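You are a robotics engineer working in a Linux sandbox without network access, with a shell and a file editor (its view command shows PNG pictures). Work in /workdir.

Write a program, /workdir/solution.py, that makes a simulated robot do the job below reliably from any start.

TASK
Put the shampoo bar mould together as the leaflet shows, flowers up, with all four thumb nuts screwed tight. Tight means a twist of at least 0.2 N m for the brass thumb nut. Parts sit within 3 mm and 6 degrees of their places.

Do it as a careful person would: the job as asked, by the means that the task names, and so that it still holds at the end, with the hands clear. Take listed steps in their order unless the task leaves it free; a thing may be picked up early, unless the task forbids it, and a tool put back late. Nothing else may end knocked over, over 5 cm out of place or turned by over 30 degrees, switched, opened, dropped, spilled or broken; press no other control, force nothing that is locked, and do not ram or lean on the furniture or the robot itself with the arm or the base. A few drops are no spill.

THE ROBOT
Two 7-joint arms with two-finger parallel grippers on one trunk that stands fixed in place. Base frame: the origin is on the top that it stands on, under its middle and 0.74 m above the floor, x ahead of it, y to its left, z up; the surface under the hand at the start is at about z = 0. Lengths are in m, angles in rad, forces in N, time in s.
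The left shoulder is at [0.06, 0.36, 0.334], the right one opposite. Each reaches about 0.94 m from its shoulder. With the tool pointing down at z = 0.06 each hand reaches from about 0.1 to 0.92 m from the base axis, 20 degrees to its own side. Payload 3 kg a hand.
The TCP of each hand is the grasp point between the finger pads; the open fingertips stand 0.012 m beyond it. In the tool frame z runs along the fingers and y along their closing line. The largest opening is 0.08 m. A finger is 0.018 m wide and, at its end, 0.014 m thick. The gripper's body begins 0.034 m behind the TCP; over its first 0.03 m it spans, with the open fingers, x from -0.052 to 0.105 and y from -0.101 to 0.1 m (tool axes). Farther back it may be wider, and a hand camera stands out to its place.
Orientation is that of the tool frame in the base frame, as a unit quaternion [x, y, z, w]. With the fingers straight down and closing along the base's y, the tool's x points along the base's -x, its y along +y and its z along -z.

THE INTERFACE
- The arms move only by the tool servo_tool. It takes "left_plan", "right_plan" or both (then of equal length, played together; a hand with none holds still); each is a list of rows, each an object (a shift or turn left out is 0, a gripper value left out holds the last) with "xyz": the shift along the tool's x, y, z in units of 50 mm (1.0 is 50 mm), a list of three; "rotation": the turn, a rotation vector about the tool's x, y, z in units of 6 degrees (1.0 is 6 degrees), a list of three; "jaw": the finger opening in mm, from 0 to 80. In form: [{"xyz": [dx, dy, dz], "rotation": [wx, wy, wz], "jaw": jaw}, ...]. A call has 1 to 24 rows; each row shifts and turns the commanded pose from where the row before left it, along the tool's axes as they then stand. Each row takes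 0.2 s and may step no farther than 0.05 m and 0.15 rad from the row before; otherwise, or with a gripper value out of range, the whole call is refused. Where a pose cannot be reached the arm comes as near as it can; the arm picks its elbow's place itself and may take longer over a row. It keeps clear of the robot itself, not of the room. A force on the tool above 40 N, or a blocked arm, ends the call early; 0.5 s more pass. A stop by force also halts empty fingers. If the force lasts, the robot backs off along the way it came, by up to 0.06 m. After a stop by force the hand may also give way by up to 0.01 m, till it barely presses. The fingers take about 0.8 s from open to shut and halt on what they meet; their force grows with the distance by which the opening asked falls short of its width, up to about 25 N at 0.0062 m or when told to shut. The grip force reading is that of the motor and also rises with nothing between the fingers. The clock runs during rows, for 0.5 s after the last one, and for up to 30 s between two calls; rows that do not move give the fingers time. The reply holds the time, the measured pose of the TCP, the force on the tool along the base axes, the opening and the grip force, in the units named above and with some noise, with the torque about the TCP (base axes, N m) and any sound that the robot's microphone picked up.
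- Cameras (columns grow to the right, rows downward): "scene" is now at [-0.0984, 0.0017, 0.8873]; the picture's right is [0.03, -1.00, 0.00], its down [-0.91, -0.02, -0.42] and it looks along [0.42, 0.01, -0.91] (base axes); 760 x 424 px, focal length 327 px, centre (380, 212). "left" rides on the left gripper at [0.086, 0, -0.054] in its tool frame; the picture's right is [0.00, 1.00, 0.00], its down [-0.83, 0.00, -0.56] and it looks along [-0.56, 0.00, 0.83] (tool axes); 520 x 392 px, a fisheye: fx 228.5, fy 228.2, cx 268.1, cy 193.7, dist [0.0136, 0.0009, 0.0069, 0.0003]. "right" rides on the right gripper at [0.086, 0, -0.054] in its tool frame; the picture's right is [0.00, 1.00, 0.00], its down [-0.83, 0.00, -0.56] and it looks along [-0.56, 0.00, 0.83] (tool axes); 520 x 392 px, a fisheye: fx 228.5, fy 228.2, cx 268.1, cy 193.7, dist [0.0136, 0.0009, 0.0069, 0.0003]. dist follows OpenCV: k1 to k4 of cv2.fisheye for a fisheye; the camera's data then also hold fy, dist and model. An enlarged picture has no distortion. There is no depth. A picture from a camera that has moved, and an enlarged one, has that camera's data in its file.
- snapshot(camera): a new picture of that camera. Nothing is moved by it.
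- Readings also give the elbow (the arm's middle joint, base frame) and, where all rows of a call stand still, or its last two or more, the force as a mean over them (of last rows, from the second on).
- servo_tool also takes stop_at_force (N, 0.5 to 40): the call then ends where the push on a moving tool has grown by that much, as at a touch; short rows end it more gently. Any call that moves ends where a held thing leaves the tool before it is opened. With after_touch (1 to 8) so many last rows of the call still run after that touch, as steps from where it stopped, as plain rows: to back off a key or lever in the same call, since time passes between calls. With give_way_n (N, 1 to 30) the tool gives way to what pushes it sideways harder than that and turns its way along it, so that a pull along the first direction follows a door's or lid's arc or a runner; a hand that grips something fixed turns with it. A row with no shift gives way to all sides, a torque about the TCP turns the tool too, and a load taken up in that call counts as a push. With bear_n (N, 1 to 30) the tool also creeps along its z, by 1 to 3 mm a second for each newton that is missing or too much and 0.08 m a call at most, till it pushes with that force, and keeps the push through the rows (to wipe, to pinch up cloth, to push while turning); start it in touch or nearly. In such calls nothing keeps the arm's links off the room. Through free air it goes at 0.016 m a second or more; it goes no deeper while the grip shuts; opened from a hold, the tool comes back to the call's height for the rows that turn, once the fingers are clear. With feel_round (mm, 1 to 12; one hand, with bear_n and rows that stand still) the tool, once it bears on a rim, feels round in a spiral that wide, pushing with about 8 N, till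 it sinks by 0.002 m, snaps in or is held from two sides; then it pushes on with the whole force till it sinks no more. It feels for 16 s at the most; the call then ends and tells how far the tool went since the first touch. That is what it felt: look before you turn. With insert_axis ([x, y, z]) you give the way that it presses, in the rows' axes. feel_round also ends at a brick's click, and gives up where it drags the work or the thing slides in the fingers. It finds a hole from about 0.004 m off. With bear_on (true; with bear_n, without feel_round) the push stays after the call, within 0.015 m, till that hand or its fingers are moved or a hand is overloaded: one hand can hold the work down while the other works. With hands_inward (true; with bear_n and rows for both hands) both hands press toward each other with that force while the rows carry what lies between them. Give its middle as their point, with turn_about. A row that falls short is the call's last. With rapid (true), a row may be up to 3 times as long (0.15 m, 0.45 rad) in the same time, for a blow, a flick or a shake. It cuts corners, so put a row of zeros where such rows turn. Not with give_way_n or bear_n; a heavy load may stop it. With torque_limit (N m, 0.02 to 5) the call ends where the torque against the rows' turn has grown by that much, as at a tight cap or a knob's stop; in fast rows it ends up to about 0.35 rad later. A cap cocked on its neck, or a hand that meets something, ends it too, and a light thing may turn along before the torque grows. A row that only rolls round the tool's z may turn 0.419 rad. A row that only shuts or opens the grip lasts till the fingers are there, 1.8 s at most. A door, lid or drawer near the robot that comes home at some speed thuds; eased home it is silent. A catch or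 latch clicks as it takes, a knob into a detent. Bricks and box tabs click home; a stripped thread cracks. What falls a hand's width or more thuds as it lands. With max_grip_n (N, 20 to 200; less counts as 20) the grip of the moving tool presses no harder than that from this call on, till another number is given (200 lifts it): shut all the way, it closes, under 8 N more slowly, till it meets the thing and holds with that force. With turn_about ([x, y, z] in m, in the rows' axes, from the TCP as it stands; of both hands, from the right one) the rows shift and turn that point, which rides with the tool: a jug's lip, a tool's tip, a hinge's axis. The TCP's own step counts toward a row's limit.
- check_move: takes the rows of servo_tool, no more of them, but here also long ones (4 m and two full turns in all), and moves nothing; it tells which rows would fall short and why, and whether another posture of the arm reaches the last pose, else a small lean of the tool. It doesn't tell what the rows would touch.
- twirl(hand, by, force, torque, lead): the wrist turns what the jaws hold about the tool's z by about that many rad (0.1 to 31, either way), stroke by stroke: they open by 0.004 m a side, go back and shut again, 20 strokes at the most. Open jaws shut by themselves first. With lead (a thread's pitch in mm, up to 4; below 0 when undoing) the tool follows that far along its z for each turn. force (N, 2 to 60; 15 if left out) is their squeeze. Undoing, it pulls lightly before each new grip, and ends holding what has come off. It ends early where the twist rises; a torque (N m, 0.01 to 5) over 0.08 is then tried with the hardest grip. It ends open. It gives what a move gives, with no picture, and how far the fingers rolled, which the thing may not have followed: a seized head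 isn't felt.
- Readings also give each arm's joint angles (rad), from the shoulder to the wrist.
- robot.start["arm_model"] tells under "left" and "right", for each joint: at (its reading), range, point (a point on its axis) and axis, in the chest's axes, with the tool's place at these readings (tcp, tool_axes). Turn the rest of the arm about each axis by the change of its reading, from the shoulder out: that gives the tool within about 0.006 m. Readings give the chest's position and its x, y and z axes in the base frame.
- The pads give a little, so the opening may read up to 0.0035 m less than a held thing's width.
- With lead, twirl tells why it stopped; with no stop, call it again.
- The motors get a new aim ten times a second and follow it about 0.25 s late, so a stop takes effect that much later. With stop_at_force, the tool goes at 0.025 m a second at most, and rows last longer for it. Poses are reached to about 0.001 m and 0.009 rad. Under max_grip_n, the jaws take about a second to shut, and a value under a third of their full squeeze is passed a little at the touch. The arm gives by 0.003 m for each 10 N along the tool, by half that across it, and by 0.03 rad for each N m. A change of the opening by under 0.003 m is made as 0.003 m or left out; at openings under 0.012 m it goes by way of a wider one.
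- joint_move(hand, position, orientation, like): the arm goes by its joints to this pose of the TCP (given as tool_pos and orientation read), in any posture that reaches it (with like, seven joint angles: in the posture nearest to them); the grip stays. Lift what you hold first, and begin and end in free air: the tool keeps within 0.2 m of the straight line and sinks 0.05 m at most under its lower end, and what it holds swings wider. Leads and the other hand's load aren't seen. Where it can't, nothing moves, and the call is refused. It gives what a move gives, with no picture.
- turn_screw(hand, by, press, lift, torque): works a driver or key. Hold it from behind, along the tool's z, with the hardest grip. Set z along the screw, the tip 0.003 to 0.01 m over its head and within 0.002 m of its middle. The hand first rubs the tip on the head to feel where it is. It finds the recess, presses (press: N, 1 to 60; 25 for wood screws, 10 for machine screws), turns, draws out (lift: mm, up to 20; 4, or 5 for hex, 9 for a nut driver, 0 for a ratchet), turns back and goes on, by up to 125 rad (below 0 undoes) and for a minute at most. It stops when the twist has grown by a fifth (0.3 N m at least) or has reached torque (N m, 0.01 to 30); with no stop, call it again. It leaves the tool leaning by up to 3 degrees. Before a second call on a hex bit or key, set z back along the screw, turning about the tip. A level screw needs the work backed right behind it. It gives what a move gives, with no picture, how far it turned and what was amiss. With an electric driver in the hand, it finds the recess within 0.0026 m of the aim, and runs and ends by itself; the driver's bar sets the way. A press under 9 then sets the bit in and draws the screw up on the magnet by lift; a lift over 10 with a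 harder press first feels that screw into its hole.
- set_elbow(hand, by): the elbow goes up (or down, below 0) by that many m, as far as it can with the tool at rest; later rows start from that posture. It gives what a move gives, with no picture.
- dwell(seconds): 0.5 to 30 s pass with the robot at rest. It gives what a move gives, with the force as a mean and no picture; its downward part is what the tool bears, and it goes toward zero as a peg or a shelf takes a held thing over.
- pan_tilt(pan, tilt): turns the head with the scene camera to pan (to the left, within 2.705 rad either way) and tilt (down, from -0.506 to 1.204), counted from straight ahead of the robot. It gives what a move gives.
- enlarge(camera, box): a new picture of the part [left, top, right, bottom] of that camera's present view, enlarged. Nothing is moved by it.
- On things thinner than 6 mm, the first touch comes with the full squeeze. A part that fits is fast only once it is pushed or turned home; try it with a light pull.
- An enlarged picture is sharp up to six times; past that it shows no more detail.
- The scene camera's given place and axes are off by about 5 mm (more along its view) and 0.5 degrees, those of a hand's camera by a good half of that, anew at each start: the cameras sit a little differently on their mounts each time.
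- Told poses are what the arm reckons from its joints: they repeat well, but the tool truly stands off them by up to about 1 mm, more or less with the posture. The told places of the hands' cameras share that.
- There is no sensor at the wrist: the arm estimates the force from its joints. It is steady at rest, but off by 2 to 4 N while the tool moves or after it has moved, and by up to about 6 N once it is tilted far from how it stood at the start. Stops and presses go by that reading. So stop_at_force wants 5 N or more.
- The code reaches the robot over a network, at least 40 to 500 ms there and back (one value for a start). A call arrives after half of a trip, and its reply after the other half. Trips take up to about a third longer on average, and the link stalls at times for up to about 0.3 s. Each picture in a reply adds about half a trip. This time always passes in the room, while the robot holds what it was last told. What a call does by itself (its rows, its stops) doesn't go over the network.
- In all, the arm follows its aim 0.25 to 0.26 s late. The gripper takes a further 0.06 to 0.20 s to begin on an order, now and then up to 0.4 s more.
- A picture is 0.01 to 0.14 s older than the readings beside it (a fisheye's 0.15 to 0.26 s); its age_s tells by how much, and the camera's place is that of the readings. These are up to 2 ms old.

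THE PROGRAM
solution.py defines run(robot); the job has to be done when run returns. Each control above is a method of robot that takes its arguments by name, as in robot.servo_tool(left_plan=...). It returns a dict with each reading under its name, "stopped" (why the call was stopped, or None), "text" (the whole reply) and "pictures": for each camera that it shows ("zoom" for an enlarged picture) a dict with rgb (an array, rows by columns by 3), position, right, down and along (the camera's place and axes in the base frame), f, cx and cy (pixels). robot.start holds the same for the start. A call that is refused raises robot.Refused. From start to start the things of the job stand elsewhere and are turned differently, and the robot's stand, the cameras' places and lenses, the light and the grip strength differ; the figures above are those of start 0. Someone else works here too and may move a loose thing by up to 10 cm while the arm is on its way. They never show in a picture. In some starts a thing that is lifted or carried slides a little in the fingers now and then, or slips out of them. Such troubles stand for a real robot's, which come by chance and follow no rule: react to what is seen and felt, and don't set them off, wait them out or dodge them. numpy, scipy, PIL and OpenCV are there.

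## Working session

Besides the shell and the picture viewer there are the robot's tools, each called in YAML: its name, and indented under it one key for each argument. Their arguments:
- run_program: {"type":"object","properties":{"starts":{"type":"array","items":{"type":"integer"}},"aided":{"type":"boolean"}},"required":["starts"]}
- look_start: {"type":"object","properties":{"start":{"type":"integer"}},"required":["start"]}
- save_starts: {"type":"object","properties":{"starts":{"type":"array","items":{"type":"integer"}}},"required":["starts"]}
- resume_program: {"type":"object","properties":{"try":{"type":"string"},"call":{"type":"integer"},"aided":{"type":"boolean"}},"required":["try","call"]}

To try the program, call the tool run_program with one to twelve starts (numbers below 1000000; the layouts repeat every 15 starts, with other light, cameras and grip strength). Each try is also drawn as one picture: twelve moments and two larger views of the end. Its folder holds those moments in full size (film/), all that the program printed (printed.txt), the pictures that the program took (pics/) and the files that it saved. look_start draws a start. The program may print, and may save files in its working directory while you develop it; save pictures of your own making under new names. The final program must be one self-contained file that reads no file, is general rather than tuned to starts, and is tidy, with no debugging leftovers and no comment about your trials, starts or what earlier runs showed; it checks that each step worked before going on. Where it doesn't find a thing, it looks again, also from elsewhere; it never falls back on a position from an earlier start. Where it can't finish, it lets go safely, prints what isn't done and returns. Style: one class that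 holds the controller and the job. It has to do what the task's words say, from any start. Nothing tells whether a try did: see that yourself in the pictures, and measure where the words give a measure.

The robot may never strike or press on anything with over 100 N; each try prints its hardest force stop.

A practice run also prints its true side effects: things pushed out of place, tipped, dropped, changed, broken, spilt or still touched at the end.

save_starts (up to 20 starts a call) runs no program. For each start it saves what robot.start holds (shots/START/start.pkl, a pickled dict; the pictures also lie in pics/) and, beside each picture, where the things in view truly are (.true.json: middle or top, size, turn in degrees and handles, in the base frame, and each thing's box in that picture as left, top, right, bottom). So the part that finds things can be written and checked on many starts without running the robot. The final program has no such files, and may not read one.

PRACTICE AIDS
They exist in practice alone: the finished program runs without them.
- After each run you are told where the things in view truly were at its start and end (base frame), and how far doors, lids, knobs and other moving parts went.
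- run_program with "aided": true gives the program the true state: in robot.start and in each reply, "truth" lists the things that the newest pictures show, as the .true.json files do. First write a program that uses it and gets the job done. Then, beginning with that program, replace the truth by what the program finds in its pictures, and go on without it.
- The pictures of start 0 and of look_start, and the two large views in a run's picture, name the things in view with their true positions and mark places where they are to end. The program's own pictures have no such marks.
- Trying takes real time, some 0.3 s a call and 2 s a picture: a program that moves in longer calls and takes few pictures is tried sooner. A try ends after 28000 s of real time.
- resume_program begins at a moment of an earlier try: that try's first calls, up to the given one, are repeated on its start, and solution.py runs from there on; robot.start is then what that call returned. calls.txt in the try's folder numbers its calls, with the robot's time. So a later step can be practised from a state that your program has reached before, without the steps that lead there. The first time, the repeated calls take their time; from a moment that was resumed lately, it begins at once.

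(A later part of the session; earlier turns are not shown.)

```bash
cd /workdir; sed -n 420,720p src/m_job.py
```

```text
        """The pose of the part in a seat, which its guides hold in place but for its height."""
        view = self.look(hand)
        self.measure_base(hand, view, doubt)
        others = joined(placed(form.boxes, self.base @ at) for form, at in self.mould()
                        if at is not seat.pose)
        start = self.base @ shifted(seat.pose, seat.proud / 2.5 * UP)
        found = fit([view], [(SHAPES[seat.kind], np.eye(4))], start, spread(0.4, 3, 1, 0.3), [others])
        if found.support < 0.4:
            raise RuntimeError(f"the {seat.kind} isn't seen in its place")
        return found.pose

    # ------------------------------------------------------------ planning

    def hand_room(self, tool, opening, obstacles):
        """The least distance between the hand and the obstacles; below 0 if it meets the bench."""
        boxes = joined([placed(fingers(opening), tool), placed(PALM, tool, 1.5 * MM)])
        return gap(boxes, obstacles, 0.008) if gap(boxes, self.room.bench, 0.002) > 0.5 * MM else -1.0

    def was_refused(self, hand, tool):
        return any(hand == tried and np.abs(tool - pose)[:3, :3].max() < 0.15
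                   and np.abs(tool - pose)[:2, 3].max() < 0.012 + 0.06 * np.abs(tool[:2, 2]).max()
                   for tried, pose in self.refused)

    def approach(self, hand, tool, way, kind, obstacles):
        """How the hand can come to a pose and leave it along a way, and at what cost, or None."""
        arm, width = self.arms[hand], SHAPES[kind].size[1]
        openings = [max(width + 2 * play * MM, 12 * MM) for play in (2.5, 4.5, 7)]
        near = joined([obstacles, arm.pedestal])
        if self.hand_room(tool, openings[0], near) < 0.7 * MM:
            return None
        hover = shifted(tool, HOVER * way)
        postures = [posture(arm, tool)]
        above = None if postures[0] is None else self.overhead(hand, hover)
        if above is None:
            return None
        postures += [posture(arm, hover), posture(arm, above)]
        if postures[1] is None:
            return None
        room, opening = max((min(self.hand_room(tool, opening, near), (opening - width) / 2), opening)
                            for opening in openings)
        elbow_room = min(gap(joined([limbs(arm, angles), placed(PALM[-2:], pose)]), obstacles, 0.04)
                         for angles, pose in zip(postures, (tool, hover, above)))
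        if min(elbow_room, self.hand_room(shifted(tool, 0.02 * way), opening, near),
               self.hand_room(hover, opening + 8 * MM, near),
               self.hand_room(above, opening, near)) < 0.7 * MM:
            return None
        _, _, swivel, bend, twist, _, _ = postures[0]
        strain = abs(swivel) + abs(twist) + 2 * max(bend - 2.85, 1.1 - bend, 0)
        return Record(tool=tool, way=way, opening=opening, hover=hover,
                      cost=0.6 * (7 - room / MM) + 0.12 * (40 - elbow_room / MM) + strain)

    def pick_up(self, hand, part, grip, obstacles):
        pinch = apply(part.pose, grip.pose[:3, 3])
        gripping = part.pose @ grip.pose
        tool = nudged(gripping, np.r_[0, 0, 0, grip.roll, 0, 0], gripping[:3, :3], pinch)
        return self.approach(hand, tool, UP if raised(part.pose) else -tool[:3, 2], part.kind, obstacles)

    def set_down(self, hand, kind, goal, hold, obstacles, drop=0.0):
        """The approach that brings a part to the goal, given the tool's pose in the part."""
        around = joined([obstacles, self.room.bench])
        for height in np.arange(0, drop + 0.1 * MM, 0.5 * MM):
            tool = shifted(goal @ hold, height * UP)
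            if gap(placed(fingers(SHAPES[kind].size[1] + 5 * MM), tool), around, 2 * MM) > MM:
                found = self.approach(hand, tool, UP, kind, obstacles)
                return found and changed(found, height=height, cost=found.cost + height / MM / 3)
        return None

    def picks(self, part, ways, obstacles):
        """The hands and grips that can take the part, the plainest grip first."""
        if part is self.held:
            yield Record(hand=part.hand, part=part, grip=Record(pose=inverse(part.pose), cost=0), cost=0)
            return
        for grip, hand in itertools.product(ways, HANDS):
            pick = self.pick_up(hand, part, grip, obstacles[hand])
            if pick and not self.was_refused(hand, pick.tool):
                yield Record(hand=hand, part=part, grip=grip, pick=pick,
                             cost=grip.cost + pick.cost + 1.5 * (hand != self.working))

    def plan(self, picks, goals, obstacles, drop=0.0):
        """The best of the picks for taking their part to one of the goal poses, or None."""
        best = None
        for start in picks:
            if best and start.grip.cost >= min(best.cost, best.grip.cost + 4):
                break
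            for goal in goals:
                put = (not best or start.cost < best.cost) and self.set_down(
                    start.hand, start.part.kind, goal, start.grip.pose, obstacles[start.hand], drop)
                if (put and not self.was_refused(start.hand, put.tool)
                        and (not best or start.cost + put.cost < best.cost)):
                    best = changed(start, put=put, goal=goal, cost=start.cost + put.cost)
        return best

    def plan_meeting(self, giver, kind, hold):
        """How the other hand can take a fallen part by its top from the hand that holds it, or None."""
        arm, upright, meetings = self.arms[giver], SHAPES[kind].upright, []
        own, far = (hand_boxes(SHAPES[name].size[1]) for name in (kind, proper(kind)))
        ways = [grip for grip in grips(proper(kind))
                if abs(grip.offset) < abs(hold[0, 3]) + 5 * MM and grip.plain
                and gap(placed(own, hold), placed(far, upright @ grip.pose), 4 * MM) > 2.5 * MM]
        for turn in (0, 45, -45, 90, -90) if ways else ():
            give = frame(MEETING, roll=-arm.side * tilt_of(upright) / 2) @ frame(yaw=turn * DEG) @ DOWNWARD
            part, offered = give @ inverse(hold) @ upright, posture(arm, give, True)
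            for grip in ways if offered is not None and arm.side * part[1, 2] < -0.65 else ():
                waiting, taking = (posture(self.arms[other(giver)], part @ grip.pose @ back, True)
                                   for back in (BACKED_OFF, np.eye(4)))
                if waiting is not None and taking is not None:
                    meetings.append(Record(offered=offered, waiting=waiting, grip=grip.pose,
                                           cost=grip.cost + abs(offered[6]) + abs(waiting[6])))
        return min(meetings, key=lambda meeting: meeting.cost, default=None)

    def plan_fitting(self, part, seat, obstacles):
        """A move straight to the seat, or for a fallen part to the other hand.

        There is none for a part that is tipped or on edge, or that is better gripped anew.
        """
        if part.kind in ON_EDGE or part is self.held and part.troubles > 1:
            return None
        if part is not self.held and tilt_of(part.pose) > TIPPED:
            return None
        nut = seat.kind == "thumb nut"
        goals = [self.base @ seat.pose @ frame(yaw=turn * DEG)
                 for turn in range(0, 360, 90 if nut else 180)]
        ways = [grip for grip in grips(part.kind)
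                if abs(grip.offset) < 45 * MM and (grip.plain or not (nut or fallen(part.kind)))]
        if fallen(part.kind):
            picks = sorted(self.picks(part, ways, obstacles), key=lambda pick: pick.cost)
            return next((changed(pick, cost=np.inf) for pick in picks
                         if self.plan_meeting(pick.hand, part.kind, pick.grip.pose)), None)
        return self.plan(self.picks(part, ways, obstacles), goals, obstacles, seat.drop)

    def free_spots(self, kind, obstacles):
        """Some forty poses on the mat where a part has room, the roomiest first."""
        mat, form = self.room.mat, SHAPES[kind]
        spots = []
        for x, y, turn in itertools.product(np.arange(-0.14, 0.15, 0.02), np.arange(-0.38, 0.39, 0.02),
                                            (0,) if "nut" in kind else (0, 45, 90, 135)):
            pose = frame([x, y, MAT * MM], turn * DEG)
            if np.all(np.abs(corners(placed(form.boxes, pose))[..., :2]) < mat.half - 5 * MM):
                room = gap(placed(form.boxes, mat.pose @ pose), obstacles, 0.06)
                if room > 0.012:
                    spots.append((0.05 * abs(y) - room, mat.pose @ pose))
        return [pose for _, pose in sorted(spots, key=lambda spot: spot[0])[::len(spots) // 40 + 1]]

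    def plan_staging(self, part, seat, obstacles):
        """A move that sets the part down on a free spot, from where it can go to the seat, if one is given."""
        picks = sorted(itertools.islice(self.picks(part, grips(part.kind), obstacles), 320),
                       key=lambda pick: pick.cost)
        picks = picks[:8] + picks[8::4]
        lying, drop = (part.lay, 8 * MM) if part is self.held else (part.pose, 0)
        ways = [frame(yaw=turn * DEG) @ stand for stand in stands(part.kind, lying, seat is None)
                for turn in range(0, 360, 45 if "nut" in part.kind else 180)]
        for spot in self.free_spots(part.kind.removeprefix("upended "), obstacles["left"]) if picks else ():
            plan = self.plan(picks, [spot @ way for way in ways], obstacles, drop)
            if plan and (seat is None or self.plan_fitting(at_rest(part.kind, plan.goal), seat, obstacles)):
                return plan
        return None

    def choose(self, seat):
        """The next move toward filling a seat, and whether it ends in that seat.

        Parts that lie on the mould or on other parts go first, from the top.
        """
        parts = sorted((part for part in self.loose if proper(part.kind) == seat.kind),
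                       key=lambda part: -part.pose[2, 3])
        groups = [[part] for part in parts if raised(part.pose)] + [[part for part in parts if not raised(part.pose)]]
        for group in [[self.held]] if self.held else groups:
            scenes = [(part, {hand: self.obstacles(hand, part) for hand in HANDS}) for part in group]
            plans = list(filter(None, (self.plan_fitting(part, seat, around) for part, around in scenes)))
            if plans:
                return min(plans, key=lambda plan: plan.cost), True
            for part, around in scenes:
                plan = (self.plan_staging(part, seat, around)
                        or part.kind in ON_EDGE and self.plan_staging(part, None, around))
                if plan:
                    return plan, False
        self.refused, self.mistaken = [], []
        raise RuntimeError(f"no {seat.kind} is found that can be taken")

    def plan_turning(self, seat):
        """The hand that can sweep farthest round a nut, its first pose and how many steps it has."""
        centre, sweeps = self.nut_centre(seat), []
        for hand, arm in self.arms.items():
            obstacles, offset = self.obstacles(hand), centre - arm.points[1]
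            middle = np.arctan2(offset[1], offset[0]) + arm.side * (arm.low[6] + arm.high[6]) / 2
            yaws = middle - ROLL_STEP * np.arange(-5, 6)
            ways = [None if self.was_refused(hand, tool) else self.approach(hand, tool, UP, seat.kind, obstacles)
                    for tool in (frame(centre, yaw) @ DOWNWARD for yaw in yaws)]
            for _, run in itertools.groupby(zip(yaws, ways), key=lambda pair: pair[1] is None):
                run = [(yaw, way.cost) for yaw, way in run if way]
                if len(run) > 2:
                    cost = max(cost for _, cost in run) - 3 * len(run) + 1.5 * (hand != self.working)
                    sweeps.append(Record(hand=hand, yaw=run[0][0], steps=len(run) - 1, cost=cost))
        if not sweeps:
            self.refused = []
            raise RuntimeError("no hand has room to turn a thumb nut")
        return min(sweeps, key=lambda sweep: sweep.cost)

    # ------------------------------------------------------------ handling

    def holding(self, part):
        size = SHAPES[part.kind].size
        return max(size[:2].min() - 4.5 * MM, 0.5 * MM) < self.opening(part.hand) < size[1] + 2 * MM

    def check_grip(self):
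        if not self.holding(self.held):
            raise RuntimeError(f"the {self.held.kind} isn't in the fingers")

    def check_there(self, part, there):
        """Strike out a loose part that isn't at its place, and see that it isn't found there again."""
        if not there:
            self.loose = [lying for lying in self.loose if lying is not part]
            self.mistaken.append(part)
            raise RuntimeError(f"the {part.kind} isn't where it was")

    def close_in(self, plan):
        """Bring the open fingers near the part, looking until it stays where it is seen."""
        hand, part, pick = plan.hand, plan.part, plan.pick
        self.travel(hand, pick.hover)
        self.reach(hand, pick.hover, jaw=pick.opening + 8 * MM, rest=1)
        for look in range(4):
            view = self.look(hand)
            seen = self.measure_loose(view, part, 2 if look else 5, steady=look > 0)
            if self.lies_otherwise(view, part):
                return None
            self.check_there(part, seen)
            for lying in () if look else self.loose:
                if lying is not part and gap(boxes_of(lying), boxes_of(part), 0.05) < 0.05:
                    self.measure_loose(view, lying, 3)
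            pick = self.pick_up(hand, part, plan.grip, self.obstacles(hand, part))
            if not pick:
                return None
            near = shifted(pick.tool, NEAR * pick.way)
            if apart(near, self.arms[hand].aim, 0.05) < 2 * MM:
                return pick
            self.reach(hand, near, step=0.015, jaw=pick.opening, rest=1)
        raise RuntimeError(f"the {part.kind} doesn't stay in its place")

    def take(self, plan):
        """Grip the part and lift it. Tells whether the plan still held at a close look."""
        hand, part, pick = plan.hand, plan.part, self.close_in(plan)
        if not pick:
            return False
        self.reach(hand, pick.tool, step=0.005, stop_at_force=8)
        self.servo(hand, [jaw_row(0)])
        self.check_there(part, self.opening(hand) > 0.5 * MM)
        self.loose = [lying for lying in self.loose if lying is not part]
        self.held = in_hand(part.kind, hand, plan.grip.pose, part.pose)
        self.check_grip()
        self.reach(hand, shifted(pick.tool, 0.015 * pick.way), step=0.005, stop_at_force=15)
        self.reach(hand, pick.hover)
        self.check_grip()
        return True

    def release(self, hand, opening):
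        self.servo(hand, [jaw_row(opening)])
        self.held = None
        self.reach(hand, shifted(self.arms[hand].aim, HOVER * UP), step=0.025, rest=1)

    def stage(self, plan):
        """Set the held part down on the free spot that the plan names."""
        hand, kind = plan.hand, self.held.kind
        self.travel(hand, plan.put.hover)
        self.reach(hand, shifted(plan.put.tool, 0.04 * UP), rest=1)
        self.check_grip()
        self.measure_held(self.look(hand))
        tool = plan.goal @ inverse(self.held.pose)
        self.reach(hand, shifted(tool, 0.012 * UP), step=0.02)
        self.slide(hand, shifted(tool, -0.5 * MM * UP), step=0.004, stop_at_force=6)
        self.loose.append(at_rest(kind, plan.goal))
        self.release(hand, plan.put.opening)

    def back_away(self, hand, opening):
        """Open the fingers, draw them straight back from the other hand and park the arm."""
        self.servo(hand, [jaw_row(opening)])
        self.slide(hand, self.arms[hand].aim @ BACKED_OFF, step=0.025)
        self.set_joints(hand, REST)

    def hand_over(self, plan):
        """Set a fallen part upright by passing it to the other hand."""
        giver, taker, kind = plan.hand, other(plan.hand), self.held.kind
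        meeting = self.plan_meeting(giver, kind, plan.grip.pose)
        taken = in_hand(proper(kind), taker, meeting.grip, np.eye(4))
        self.rise(giver)
        self.swing(giver, meeting.offered)
        self.check_grip()
        if not self.measure_held(self.look(giver)):
            raise RuntimeError(f"the {kind} isn't seen in the hand")
        take = self.tool(giver) @ self.held.pose @ SHAPES[kind].upright @ meeting.grip
        try:
            self.set_joints(taker, meeting.waiting)
            self.reach(taker, take @ frame([0, 0, -0.045]), jaw=SHAPES[taken.kind].size[1] + 2 * PLAY, rest=2)
            self.reach(taker, take, step=0.004, stop_at_force=8)
            self.servo(taker, [jaw_row(0)])
            if not self.holding(taken):
                raise RuntimeError(f"the other hand doesn't get hold of the {kind}")
            self.held, self.working = taken, taker
        finally:
            empty = other(self.held.hand)
            self.back_away(empty, self.opening(empty) + 2 * PLAY)
        self.check_grip()
```

```bash
cd /workdir; sed -n 720,982p src/m_job.py
```

```text
    def measure_fitting(self, hand, doubt):
        self.check_grip()
        view = self.look(hand)
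        self.measure_base(hand, view, doubt)
        if not self.measure_held(view):
            raise RuntimeError(f"the {self.held.kind} isn't seen in the hand")

    def line_up(self, hand, seat, goal):
        """Hold the part just over its guides, looking again until it needs no correction."""
        for look in range(4):
            put = self.set_down(hand, seat.kind, self.base @ goal, inverse(self.held.pose),
                                self.obstacles(hand), seat.drop)
            if not put:
                raise RuntimeError(f"the {seat.kind} can't be fitted as it is held")
            put.ready = shifted(put.tool, (seat.entry - put.height + 7 * MM) * UP)
            if look == 3 or look and apart(put.ready, self.arms[hand].aim, 0.1) < 2.5 * MM:
                return put
            self.reach(hand, put.ready, rest=1)
            if apart(self.tool(hand), put.ready, 0) > 1.8 * MM:
                self.arms[hand].aim = self.tool(hand)
            self.measure_fitting(hand, 1)

    def left_to_go(self, hand, seat):
        """How much deeper the held part has to go before it may be let go."""
        self.measure_fitting(hand, 1)
        return self.proud(seat, self.tool(hand) @ self.held.pose) - seat.drop - 1.5 * MM

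    def push_in(self, hand, seat, tool):
        """Lower the hand to a pose, once more and harder if the part stops just short of it."""
        for force in (8, 13):
            self.slide(hand, tool, step=0.002, stop_at_force=force)
            left = self.left_to_go(hand, seat)
            if not 0 < left < 2 * MM:
                break
        return left <= 0

    def steer_in(self, hand, seat):
        """Slide a nut from its rod's tip toward the middle under a light push, until it sinks."""
        for _ in range(3):
            miss = (self.base @ seat.pose - self.tool(hand) @ self.held.pose)[:3, 3] * [1, 1, 0]
            shift = (miss + 0.7 * MM * unit(miss)) @ self.tool(hand)[:3, :3]
            self.servo(hand, still_rows(2) + [{"xyz": (shift / 4 / 0.05).tolist()}] * 4 + still_rows(2),
                       bear_n=8)
            self.arms[hand].aim = self.tool(hand)
            if self.left_to_go(hand, seat) <= 0:
                return True
        return False

    def lower(self, plan, seat):
        """Lower the held part until its guides have it, a hair aside each time that it is blocked."""
        hand, goal = plan.hand, inverse(self.base) @ plan.goal
        self.travel(hand, shifted(plan.put.tool, seat.entry * UP))
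        self.measure_fitting(hand, 4)
        for dither in DITHERS:
            put = self.line_up(hand, seat, goal)
            start, end = (nudged(shifted(pose, -depth * UP), dither, plan.goal[:3, :3], pose[:3, 3])
                          for pose, depth in ((put.ready, 3 * MM), (put.tool, (put.height == 0) * MM)))
            self.reach(hand, start)
            if self.push_in(hand, seat, end) or seat.kind == "thumb nut" and self.steer_in(hand, seat):
                return put
            self.slide(hand, shifted(self.arms[hand].aim, (put.ready - self.tool(hand))[2, 3] * UP),
                       step=0.01)
        self.refused.append((hand, put.tool))
        self.held.troubles += 1
        raise RuntimeError(f"the {seat.kind} doesn't go in")

    def press_home(self, hand, seat, put, force):
        """Press on a part with the shut fingers. Gives how high over its seat they felt it."""
        clear = self.arms[hand].aim
        self.servo(hand, [jaw_row(0)])
        self.slide(hand, shifted(put.tool, -put.height * UP), step=0.005, stop_at_force=force)
        tips = corners(placed(fingers(0), inverse(self.base @ seat.pose) @ self.tool(hand)))
        self.reach(hand, clear, jaw=put.opening, rest=2)
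        return tips[..., 2].min() - SHAPES[seat.kind].size[2]

    def insert(self, plan, seat):
        """Fit the held part and let go; if it sticks on its way down, press it home."""
        hand, put = plan.hand, self.lower(plan, seat)
        self.release(hand, put.opening)
        pose = self.measure_seated(hand, seat, 1)
        height = self.proud(seat, pose)
        for force in (10, 20):
            if height > seat.proud:
                felt = self.press_home(hand, seat, put, force)
                pose = self.measure_seated(hand, seat, 1)
                height = np.clip(felt, self.proud(seat, pose) - 4 * MM, self.proud(seat, pose))
        if height > seat.proud + MM:
            self.loose.append(Record(kind=seat.kind, pose=pose))
            raise RuntimeError(f"the {seat.kind} doesn't sit in its place")
        self.fitted += 1

    # ------------------------------------------------------------ turning the nuts

    def nut_centre(self, seat):
        """Where the hand holds a nut on its rod: with the fingertips just clear of the bar."""
        return apply(self.base @ seat.pose, (FINGERTIP + 3 * MM) * UP)

    def straddle(self, seat):
        """Bring the open fingers round a nut on its rod. Gives the sweep that they can make."""
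        sweep = self.plan_turning(seat)
        hover = frame(self.nut_centre(seat) + 0.035 * UP, sweep.yaw) @ DOWNWARD
        self.travel(sweep.hand, hover)
        self.reach(sweep.hand, hover, jaw=NUT_OPENING, rest=1)
        self.centre_on(sweep, seat, 3)
        return sweep

    def centre_on(self, sweep, seat, doubt):
        """Look at a nut on its rod and centre the hand on it. Gives its height over its seat."""
        height = self.proud(seat, self.measure_seated(sweep.hand, seat, doubt))
        self.reach(sweep.hand, frame(self.nut_centre(seat), sweep.yaw) @ DOWNWARD, step=0.005,
                   stop_at_force=10)
        return height

    def stroke(self, hand, turning, returning):
        """Play the rows that turn a nut, open the fingers and play the rows that lead back."""
        if not self.servo(hand, turning + [jaw_row(NUT_OPENING)] + returning):
            self.servo(hand, [jaw_row(NUT_OPENING)])
            self.arms[hand].aim = self.tool(hand)
            raise RuntimeError("the hand was held up at a thumb nut")

    def run_down(self, sweep, seat):
        """Spin a nut down its rod to just over the bar, pressing a little to make the thread bite."""
        for _ in range(80 // sweep.steps):
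            steps = int((self.centre_on(sweep, seat, 1) - SLACK) / THREAD_PITCH * 2 * np.pi / ROLL_STEP)
            if steps < 6:
                return
            for done in range(0, min(steps, 4 * sweep.steps), sweep.steps):
                count = min(sweep.steps, steps - done)
                self.stroke(sweep.hand, [jaw_row(0), {"xyz": [0, 0, 0.025]}] + roll_rows(count, ROLL_STEP),
                            [{"xyz": [0, 0, -0.025]}] + roll_rows(count, -ROLL_STEP))
        raise RuntimeError("a thumb nut doesn't run down its rod")

    def twist(self, sweep):
        """Give a nut one slow stroke, and count it if the nut stalls at once with the twist asked for.

        The twist is felt only roughly, so the stroke then goes on, till the fingers slip on the nut.
        """
        hand, start, step = sweep.hand, self.arms[sweep.hand].aim, ROLL_STEP / 2
        self.servo(hand, [jaw_row(0)])
        if not self.holding(Record(kind="thumb nut", hand=hand)):
            self.servo(hand, [jaw_row(NUT_OPENING)])
            raise RuntimeError("the fingers don't get hold of a thumb nut")
        met = not self.servo(hand, roll_rows(2 * sweep.steps - 2, step), torque_limit=TIGHT)
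        freely = wrap(heading(start) - heading(self.tool(hand)) - 2) + 2
        more = int(np.clip(round(2 * sweep.steps - freely / step), 1, 8))
        rolled = freely + more * step
        self.stalls = self.stalls + min(sweep.steps, 4) / 4 * (freely < 60 * DEG) if met else 0
        self.twisted += rolled
        count = int(rolled / ROLL_STEP) + 1
        self.stroke(hand, roll_rows(more, step), roll_rows(count, -rolled / count))
        self.arms[hand].aim = self.tool(hand)

    def tighten(self, sweep, seat):
        """Turn a nut on by two turns at least, until it lies on the bar and has stalled several times."""
        for _ in range(120 // sweep.steps + 2):
            self.twist(sweep)
            if self.centre_on(sweep, seat, 1) < 2 * SLACK and self.stalls >= 3 and self.twisted > 4 * np.pi:
                self.stalls = self.twisted = 0
                return
        raise RuntimeError("a thumb nut doesn't get tight")

    def screw(self, seat, tight):
        sweep = self.straddle(seat)
        self.run_down(sweep, seat)
        if tight:
            self.tighten(sweep, seat)
        self.reach(sweep.hand, shifted(self.arms[sweep.hand].aim, HOVER * UP), step=0.025)

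    # ------------------------------------------------------------ the job

    def set_up(self):
        """Find the room and the base, bring the three cameras to agree and find the parts."""
        self.call("pan_tilt", pan=0.0, tilt=1.15)
        self.head_error, self.base, self.loose = np.eye(4), None, []
        sight = self.head_sight()
        self.room = find_room(sight)
        self.find_base(sight)
        seen = fit(sight.views, self.mould(), self.base, spread(3, 6, 0.5, 0.5)).pose
        for hand in HANDS:
            self.calibrate(hand)
        self.head_error = seen @ inverse(self.base)
        sight = self.head_sight()
        self.room = find_room(sight)
        self.survey(sight)
        self.holders = joined(holder_boxes(part) for part in self.loose if "divider" in part.kind)

    def fill(self, seat):
        """Fit a part to the seat, moving it first if it can't be fitted from where or how it lies."""
        for _ in range(9):
            plan, fits = self.choose(seat)
            if not self.held and not self.take(plan):
                continue
            if not fits:
                self.stage(plan)
            elif fallen(self.held.kind):
                self.hand_over(plan)
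            else:
                self.insert(plan, seat)
                return
        raise RuntimeError(f"there is no room to grip the {seat.kind}")

    def recover(self):
        """Withdraw the hand and find out how things stand."""
        if self.held and self.holding(self.held):
            self.held.troubles += 1
        elif self.held or self.working and self.reading[self.working + "_grip_force"] > 5:
            self.held = None
            self.servo(self.working, [jaw_row(self.opening(self.working) + 6 * MM)])
        if self.room and self.holders.size:
            self.survey(self.head_sight(), ON_THEIR_SIDES | ON_EDGE)

    def persist(self, step):
        """Try a step until it works. Gives what went wrong last if it never does."""
        trouble = None
        for _ in range(ATTEMPTS):
            try:
                if trouble:
                    self.recover()
                step()
                return None
            except RuntimeError as error:
                trouble = error
        return trouble

    def clear_away(self):
        """Set down what is still held and take both hands away."""
        if self.held:
            around = {hand: self.obstacles(hand) for hand in HANDS}
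            plan = self.plan_staging(self.held, None, around)
            if plan:
                self.stage(plan)
        for hand in sorted(HANDS, key=lambda hand: hand != self.working):
            self.park(hand)

    def steps(self):
        """The leaflet's steps. A bar would tip if one nut pressed it before the other is down."""
        def fitting(seat):
            return f"fit a {seat.kind}", functools.partial(self.fill, seat)

        def screwing(seat, tight):
            return f"{'tighten' if tight else 'run down'} a thumb nut", functools.partial(self.screw, seat, tight)

        steps = [("find the parts", self.set_up)] + [fitting(seat) for seat in SEATS[:-4]]
        for first, second in (SEATS[-4:-2], SEATS[-2:]):
            steps += [fitting(first), screwing(first, False), fitting(second), screwing(second, True),
                      screwing(first, True)]
        return steps

    def work(self):
        steps = self.steps()
        for index, (_, step) in enumerate(steps):
            trouble = self.persist(step)
            if trouble:
                print(f"Stopped, as {trouble}. Not done:", "; ".join(name for name, _ in steps[index:]))
                break
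        trouble = self.persist(self.clear_away)
        if trouble:
            print(f"The hands aren't clear, as {trouble}.")


def run(robot):
    MouldAssembler(robot).work()
```

```bash
cd /workdir; cat src/a_geometry.py src/b_shapes.py
```

```text
"""Put the shampoo bar mould together as its leaflet shows.

Parts are found by their colour and outline, measured by fitting their known shapes to the
edges in the pictures, carried to their seats on the base and checked there.
"""
import functools
import itertools
from types import SimpleNamespace as Record

import cv2
import numpy as np
from scipy.optimize import linprog
from scipy.spatial.transform import Rotation

MM = 0.001
DEG = np.pi / 180
UP = np.array([0.0, 0.0, 1.0])


# ---------------------------------------------------------------- poses and boxes

def changed(record, **fields):
    return Record(**{**vars(record), **fields})


def frame(xyz=(0, 0, 0), yaw=0.0, pitch=0.0, roll=0.0):
    """A pose as a 4 x 4 matrix."""
    pose = np.eye(4)
    pose[:3, :3] = Rotation.from_euler("ZYX", [yaw, pitch, roll]).as_matrix()
    pose[:3, 3] = xyz
    return pose


def inverse(pose):
    return np.linalg.inv(pose)


def apply(pose, points):
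    return np.asarray(points, float) @ pose[:3, :3].T + pose[:3, 3]


def shifted(pose, by):
    moved = pose.copy()
    moved[:3, 3] += by
    return moved


def nudged(pose, twist, axes, about):
    """The pose shifted by twist[:3] and turned by twist[3:] about a point, in the given axes."""
    turn = Rotation.from_rotvec(axes @ twist[3:]).as_matrix()
    moved = np.eye(4)
    moved[:3, :3] = turn @ pose[:3, :3]
    moved[:3, 3] = about + turn @ (pose[:3, 3] - about) + axes @ twist[:3]
    return moved


def turn_between(first, second):
    """The rotation vector from one pose to another, in the axes that both are given in."""
    return Rotation.from_matrix(second[:3, :3] @ first[:3, :3].T).as_rotvec()


def apart(first, second, lever):
    """How far two poses differ at a point that lies the lever's length from their origin."""
    return np.linalg.norm(np.r_[(first - second)[:3, 3], lever * turn_between(first, second)])


def unit(vectors):
    return vectors / (np.linalg.norm(vectors, axis=-1, keepdims=True) + 1e-12)


def wrap(angle, period=2 * np.pi):
    return (angle + period / 2) % period - period / 2


def heading(pose):
    return np.arctan2(pose[1, 0], pose[0, 0])


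def blocks(limits):
    """Boxes from rows of (x0, x1, y0, y1, z0, z1) in mm. A box is centre, half size and axes."""
    limits = np.sort(np.array(limits, float).reshape(-1, 3, 2), axis=2) * MM
    axes = np.tile(np.eye(3).ravel(), (len(limits), 1))
    return np.hstack([limits.mean(2), (limits[..., 1] - limits[..., 0]) / 2, axes])


def placed(boxes, pose, grow=0.0):
    axes = pose[:3, :3] @ boxes[:, 6:].reshape(-1, 3, 3)
    return np.hstack([apply(pose, boxes[:, :3]), boxes[:, 3:6] + grow, axes.reshape(-1, 9)])


def joined(groups):
    return np.vstack([np.zeros((0, 15))] + list(groups))


def corners(boxes):
    signs = np.array(list(itertools.product((-1, 1), repeat=3)))
    offsets = np.einsum("bij,bkj->bki", boxes[:, 6:].reshape(-1, 3, 3), signs * boxes[:, None, 3:6])
    return boxes[:, None, :3] + offsets


def gap(first, second, far=0.03):
    """The least distance between two sets of boxes, below 0 where they overlap, at most far."""
    extent = [np.einsum("bij,bj->bi", np.abs(b[:, 6:].reshape(-1, 3, 3)), b[:, 3:6])
              for b in (first, second)]
    apart = np.abs(first[:, None, :3] - second[None, :, :3]) - extent[0][:, None] - extent[1][None]
    rows, columns = np.nonzero(apart.max(2) < far)
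    if not len(rows):
        return far
    first, second = first[rows], second[columns]
    a, b = (boxes[:, 6:].reshape(-1, 3, 3).transpose(0, 2, 1) for boxes in (first, second))
    across = np.cross(a[:, :, None], b[:, None]).reshape(-1, 9, 3)
    across = np.where(np.linalg.norm(across, axis=2, keepdims=True) > 1e-4, unit(across), a[:, :1])
    axes = np.concatenate([a, b, across], axis=1)
    distance = np.abs(np.einsum("pki,pi->pk", axes, first[:, :3] - second[:, :3]))
    for sides, boxes in ((a, first), (b, second)):
        distance -= np.einsum("pkj,pj->pk", np.abs(axes @ sides.transpose(0, 2, 1)), boxes[:, 3:6])
    return min(far, distance.max(1).min())


def first_hits(starts, rays, boxes):
    """How many of its lengths each ray goes before it meets a box; infinite if it meets none."""
    first = np.full(np.broadcast(starts, rays).shape[0], np.inf)
    for box in boxes:
        axes = box[6:].reshape(3, 3)
        start, step = (starts - box[:3]) @ axes, rays @ axes + 1e-12
        near, far = (-box[3:6] - start) / step, (box[3:6] - start) / step
        enter, leave = np.minimum(near, far).max(1), np.maximum(near, far).min(1)
        first = np.where((enter < leave) & (leave > 0), np.minimum(first, enter), first)
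    return first


def hidden(points, eye, boxes):
    """Which points a box hides from the eye."""
    return first_hits(eye, points - eye, boxes) < 1


# ---------------------------------------------------------------- the kit, in mm
# A part's frame lies in the middle of its underside, x along its length and z up.
# An edge sample is a row of point, direction, the normals of its two faces, the ways across
# these faces, and the radius of a round side whose outline it stands for.

SPACING = 2.0
MAT = 8.2
BOARD = 19.5
ROD_TOP = 90.0
RODS = [(x, y) for x in (-100.1, 100.1) for y in (-76.2, 76.2)]
FLOWERS = (-54.0, 0.0, 54.0)
PINS = [(x, y) for x in (-54.0, 54.0) for y in (-27.0, 27.0)]


def samples(points, along, normals, ways, radius=0.0):
    columns = [np.asarray(points) * MM, along, *normals, *(np.asarray(way) * MM for way in ways)]
    rows = np.hstack([np.broadcast_to(column, (len(points), 3)) for column in columns])
    return np.hstack([rows, np.full((len(rows), 1), radius * MM)])


def line(start, end, normals, ways, radius=0.0):
    start, end = np.array(start, float), np.array(end, float)
    length = np.linalg.norm(end - start)
    count = int(length / SPACING) if length > 2.5 else 0
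    points = start + np.outer((np.arange(count) + 0.5) / max(count, 1), end - start)
    return samples(points, unit(end - start), normals, ways, radius)


def rim(centre, radius, side, width, depth, face=1):
    """The rim of a disc (side 1) or a hole (side -1) on the top (face 1) or underside (face -1)."""
    angles = np.linspace(0, 2 * np.pi, max(16, int(2 * np.pi * radius / SPACING)), endpoint=False)
    out = np.stack([np.cos(angles), np.sin(angles), 0 * angles], 1)
    return samples(np.array(centre) + radius * out, np.cross(UP, out), (face * UP, side * out),
                   (-side * width * out, -face * depth * UP))


def post(x, y, radius, low, high):
    none = (np.zeros(3), np.zeros(3))
    return np.vstack([line((x, y, low), (x, y, high), none, none, side * radius)
                      for side in (-1, 1)])


def prism(outline, thickness):
    """The edges of a board whose face has this outline of (x, z), running anticlockwise."""
    outline = np.insert(np.array(outline, float), 1, 0.0, axis=1)
    ahead, behind = np.roll(outline, -1, 0) - outline, np.roll(outline, 1, 0) - outline
    outward = unit(np.cross([0, 1, 0], ahead))
    half = np.array([0, thickness / 2, 0])
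    edges = []
    for index, corner in enumerate(outline):
        for side in (-1, 1):
            edges.append(line(corner + side * half, corner + ahead[index] + side * half,
                              (side * unit(half), outward[index]),
                              (-min(12, np.ptp(outline[:, 2])) * outward[index], -2 * side * half)))
        telling = thickness < 6 and abs(corner[0]) == outline[:, 0].max()
        edges += [line(corner - half, corner + half, (outward[index], outward[index - 1]),
                       (ahead[index], behind[index]))] * (4 if telling else 1)
    return np.vstack(edges)


def shape(size, edges, limits):
    size = np.array(size) * MM
    return Record(size=size, middle=size * UP / 2, edges=np.vstack(edges), boxes=blocks(limits))


def panel(length, thickness, height, upper=(), lower=(), ears=(0, 0), bevel=1.5):
    """A wall or divider with notches (middle, width, depth) and ears (length, height)."""
    def notched(notches, level, way):
        points = []
        for middle, width, depth in sorted(notches, reverse=way < 0):
            first, last = middle - way * width / 2, middle + way * width / 2
            points += [(first - way * bevel, level), (first, level + way * bevel),
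                       (first, level + way * depth), (last, level + way * depth),
                       (last, level + way * bevel), (last + way * bevel, level)]
        return points

    end, body, shoulder = length / 2, length / 2 - ears[0], height - ears[1]
    side = [(body, 0), (body, shoulder), (end, shoulder)] if ears[0] else [(end, 0)]
    outline = (notched(lower, 0, 1) + side + [(end, height)] + notched(upper, height, -1)
               + [(-end, height)] + [(-x, z) for x, z in side[::-1]])
    cuts = sorted({-end, -body, body, end} | {middle + way * width / 2 for way in (-1, 1)
                                              for middle, width, _ in (*upper, *lower)})
    limits = []
    for first, last in zip(cuts, cuts[1:]):
        cut = [sum(depth for middle, width, depth in notches
                   if abs(first + last - 2 * middle) < width) for notches in (lower, upper)]
        low = shoulder if abs(first + last) > 2 * body else cut[0]
        limits.append((first, last, -thickness / 2, thickness / 2, low, height - cut[1]))
    return shape((length, thickness, height), [prism(outline, thickness)], limits)


def slab(length, width, height):
    outline = [(-length / 2, 0), (length / 2, 0), (length / 2, height), (-length / 2, height)]
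    return prism(outline, width), (-length / 2, length / 2, -width / 2, width / 2, 0, height)


def drilled(length, width, height, hole_at, radius):
    edges, limits = slab(length, width, height)
    holes = [rim((x, 0, z), radius, -1, 6, 50, face) for x in (-hole_at, hole_at)
             for z, face in ((0, -1), (height, 1))]
    return shape((length, width, height), [edges] + holes, [limits])


def mould_base():
    edges, limits = slab(236, 190, BOARD)
    rods = [post(x, y, 3, BOARD + 6, ROD_TOP - 3) for x, y in RODS]
    posts = [(x - 2, x + 2, y - 2, y + 2, BOARD, top)
             for places, top in ((RODS, ROD_TOP), (PINS, BOARD + 10)) for x, y in places]
    return shape((236, 190, BOARD), [edges] + rods, [limits] + posts)


def disc(radius, low, high):
    """Box limits that fill a round body."""
    return [(-x * radius, x * radius, -y * radius, y * radius, low, high)
            for x, y in ((0.94, 0.36), (0.71, 0.71), (0.36, 0.94))]


def thumb_nut(low, high, collar=()):
    """A nut seen from above, whose head lies between these heights."""
    rims = [rim((0, 0, high), 11.25, 1, 8, 50), rim((0, 0, 14), 3.3, -1, 8, 50), *collar]
    return shape((26, 26, 14), rims, disc(11.25, low, high) + disc(6.5, 0, 14))


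def whole_nut():
    """A nut as it looks from any side."""
    ends = [rim((0, 0, z), radius, side, 3, 50, face) for z, radius, side, face in
            ((14, 11.7, 1, 1), (14, 3.3, -1, 1), (4, 11.7, 1, -1), (0, 6.5, 1, -1), (0, 3.3, -1, -1))]
    return shape((24, 24, 14), ends + [post(0, 0, 12, 4, 14), post(0, 0, 6.5, 0, 4)],
                 disc(12, 4, 14) + disc(6.5, 0, 4) + [(-12, 12, -2, 2, 4, 14)])


def rolled(form, roll, pitch=0):
    """A shape turned over by some degrees, with the pose that its upright frame has in the new one."""
    turn = frame(roll=roll * DEG, pitch=pitch * DEG)
    size = np.abs(apply(turn, form.size))
    upright = shifted(turn, size * UP / 2 - apply(turn, form.middle))
    vectors = form.edges[:, :18].reshape(-1, 6, 3) @ turn[:3, :3].T
    vectors[:, 0] += upright[:3, 3]
    return Record(size=size, middle=size * UP / 2, boxes=placed(form.boxes, upright), upright=upright,
                  edges=np.column_stack([vectors.reshape(-1, 18), form.edges[:, 18]]))


SHAPES = {
    "base": mould_base(),
    "flower plate": drilled(156, 48, 9.6, 54, 3.5),
    "short wall": panel(152, 12, 51, upper=[(-58.2, 13.2, 23.3), (0, 5, 16), (58.2, 13.2, 23.3)]),
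    "long wall": panel(220, 12, 46.3, upper=[(-27, 5, 15.6), (27, 5, 15.6)],
                       lower=[(-85.15, 13.2, 23.3), (85.15, 13.2, 23.3)]),
    "long divider": panel(182, 4, 45.8, upper=[(-27, 5, 18.5), (27, 5, 18.5)], ears=(12.7, 15.1)),
    "short divider": panel(128, 4, 35, lower=[(0, 5, 17.5)], ears=(12.8, 14.4)),
    "clamp bar": drilled(176, 20, 12, 76.2, 3.75),
    "thumb nut": thumb_nut(4, 14),
    "leaflet": panel(423.5, 1, 300),
    "mat": panel(320, 800, MAT),
}
ON_THEIR_SIDES = {"fallen " + kind: rolled(SHAPES[kind], 90)
                  for kind in ("short wall", "long wall", "long divider", "short divider", "clamp bar")}
ON_EDGE = {"upended flower plate": rolled(SHAPES["flower plate"], 90),
           "upended thumb nut": rolled(whole_nut(), 0, 90)}
UPSIDE_DOWN = {"fallen flower plate": rolled(SHAPES["flower plate"], 180),
               "fallen thumb nut": changed(thumb_nut(0, 10.5, [rim((0, 0, 14), 6.5, 1, 3, 50)]),
                                           upright=rolled(SHAPES["thumb nut"], 180).upright)}
SHAPES.update(ON_THEIR_SIDES | ON_EDGE | UPSIDE_DOWN)
DOUBLES = [("flower plate", "fallen flower plate"), ("thumb nut", "fallen thumb nut", "upended thumb nut")]


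def proper(kind):
    return kind.removeprefix("fallen ").removeprefix("upended ")


def fallen(kind):
    return kind != proper(kind)


def doubles(kind):
    """The ways of lying that look like this one from afar. A part on its side may lie either way round."""
    others = [name for family in DOUBLES if kind in family for name in family if name != kind]
    return [kind] if kind in ON_THEIR_SIDES else others


def turned(kind, pose):
    """The poses at this place that a part's outline on the bench doesn't tell apart."""
    turns = 8 if kind == "upended thumb nut" else 2 if kind in ON_THEIR_SIDES else 1
    return [pose @ frame(yaw=2 * np.pi * turn / turns) for turn in range(turns)]


def boxes_of(part):
    return placed(SHAPES[part.kind].boxes, part.pose)


def holder_boxes(divider):
    """The low holders that a divider stands in at first."""
    places = np.array([-0.275, 0.275]) * SHAPES[divider.kind].size[0] / MM
    return placed(blocks([(x - 8, x + 8, -9, 9, 0, 10) for x in places]), divider.pose)


def on_mat(pose):
    """The pose laid level on the mat."""
    return frame([*pose[:2, 3], MAT * MM], heading(pose))


def grounded(form, pose):
    """The pose raised or lowered until the shape's lowest corner is at height 0."""
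    return shifted(pose, -corners(placed(form.boxes, pose))[..., 2].min() * UP)


def stands(kind, lying, as_it_is):
    """How a part may be set down at a spot: level, or leaning so that it settles flat by itself.

    A flat part may lean as it lay before. One on edge leans toward its underside, or stays as it is.
    """
    form = SHAPES[kind]
    if kind in ON_EDGE and not as_it_is:
        turn = np.r_[0, 0, 0, turn_between(form.upright, np.eye(4))]
        return [grounded(form, nudged(np.eye(4), share * turn, np.eye(3), form.middle))
                for share in ((1, 0.8, 0.6) if "nut" in kind else (0.27,))]
    tipped = form.size[2] < form.size[1] and tilt_of(lying) > TIPPED
    return [np.eye(4)] + [grounded(form, inverse(on_mat(lying)) @ lying)] * int(tipped)


def at_rest(kind, pose):
    """A part as it comes to lie once it is let go at this pose on the mat."""
    if kind in ON_EDGE and tilt_of(pose) > 10 * DEG:
        kind, pose = proper(kind), pose @ SHAPES[kind].upright
    return Record(kind=kind, pose=on_mat(pose))


def make_seat(kind, x, y, level, yaw, entry, drop, proud=2.0):
    """A part's place on the base, with three heights over it: where the part first meets its
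    guides, from where it may be left to slide down them, and where it may come to rest."""
    return Record(kind=kind, pose=frame(np.array([x, y, BOARD + level]) * MM, yaw * DEG),
                  entry=entry * MM, drop=drop * MM, proud=proud * MM)


SEATS = [
    *(make_seat("flower plate", 0, y, 0, 0, 10, 6.5, 3) for y in (-27, 27)),
    *(make_seat("short wall", x, 0, -5, 90, 15, 1.5) for x in (-85.15, 85.15)),
    *(make_seat("long wall", 0, y, 0, 0, 46, 6) for y in (-58.2, 58.2)),
    make_seat("long divider", 0, 0, 0, 0, 46, 4),
    *(make_seat("short divider", x, 0, 10.7, 90, 35.5, 5.5) for x in (-27, 27)),
    *(make_seat("clamp bar", x, 0, 46.8, 90, 24, 10) for x in (-100.1, 100.1)),
    *(make_seat("thumb nut", x, y, 59.0, 0, 11.5, 5.8, 7) for x, y in RODS),
]
```

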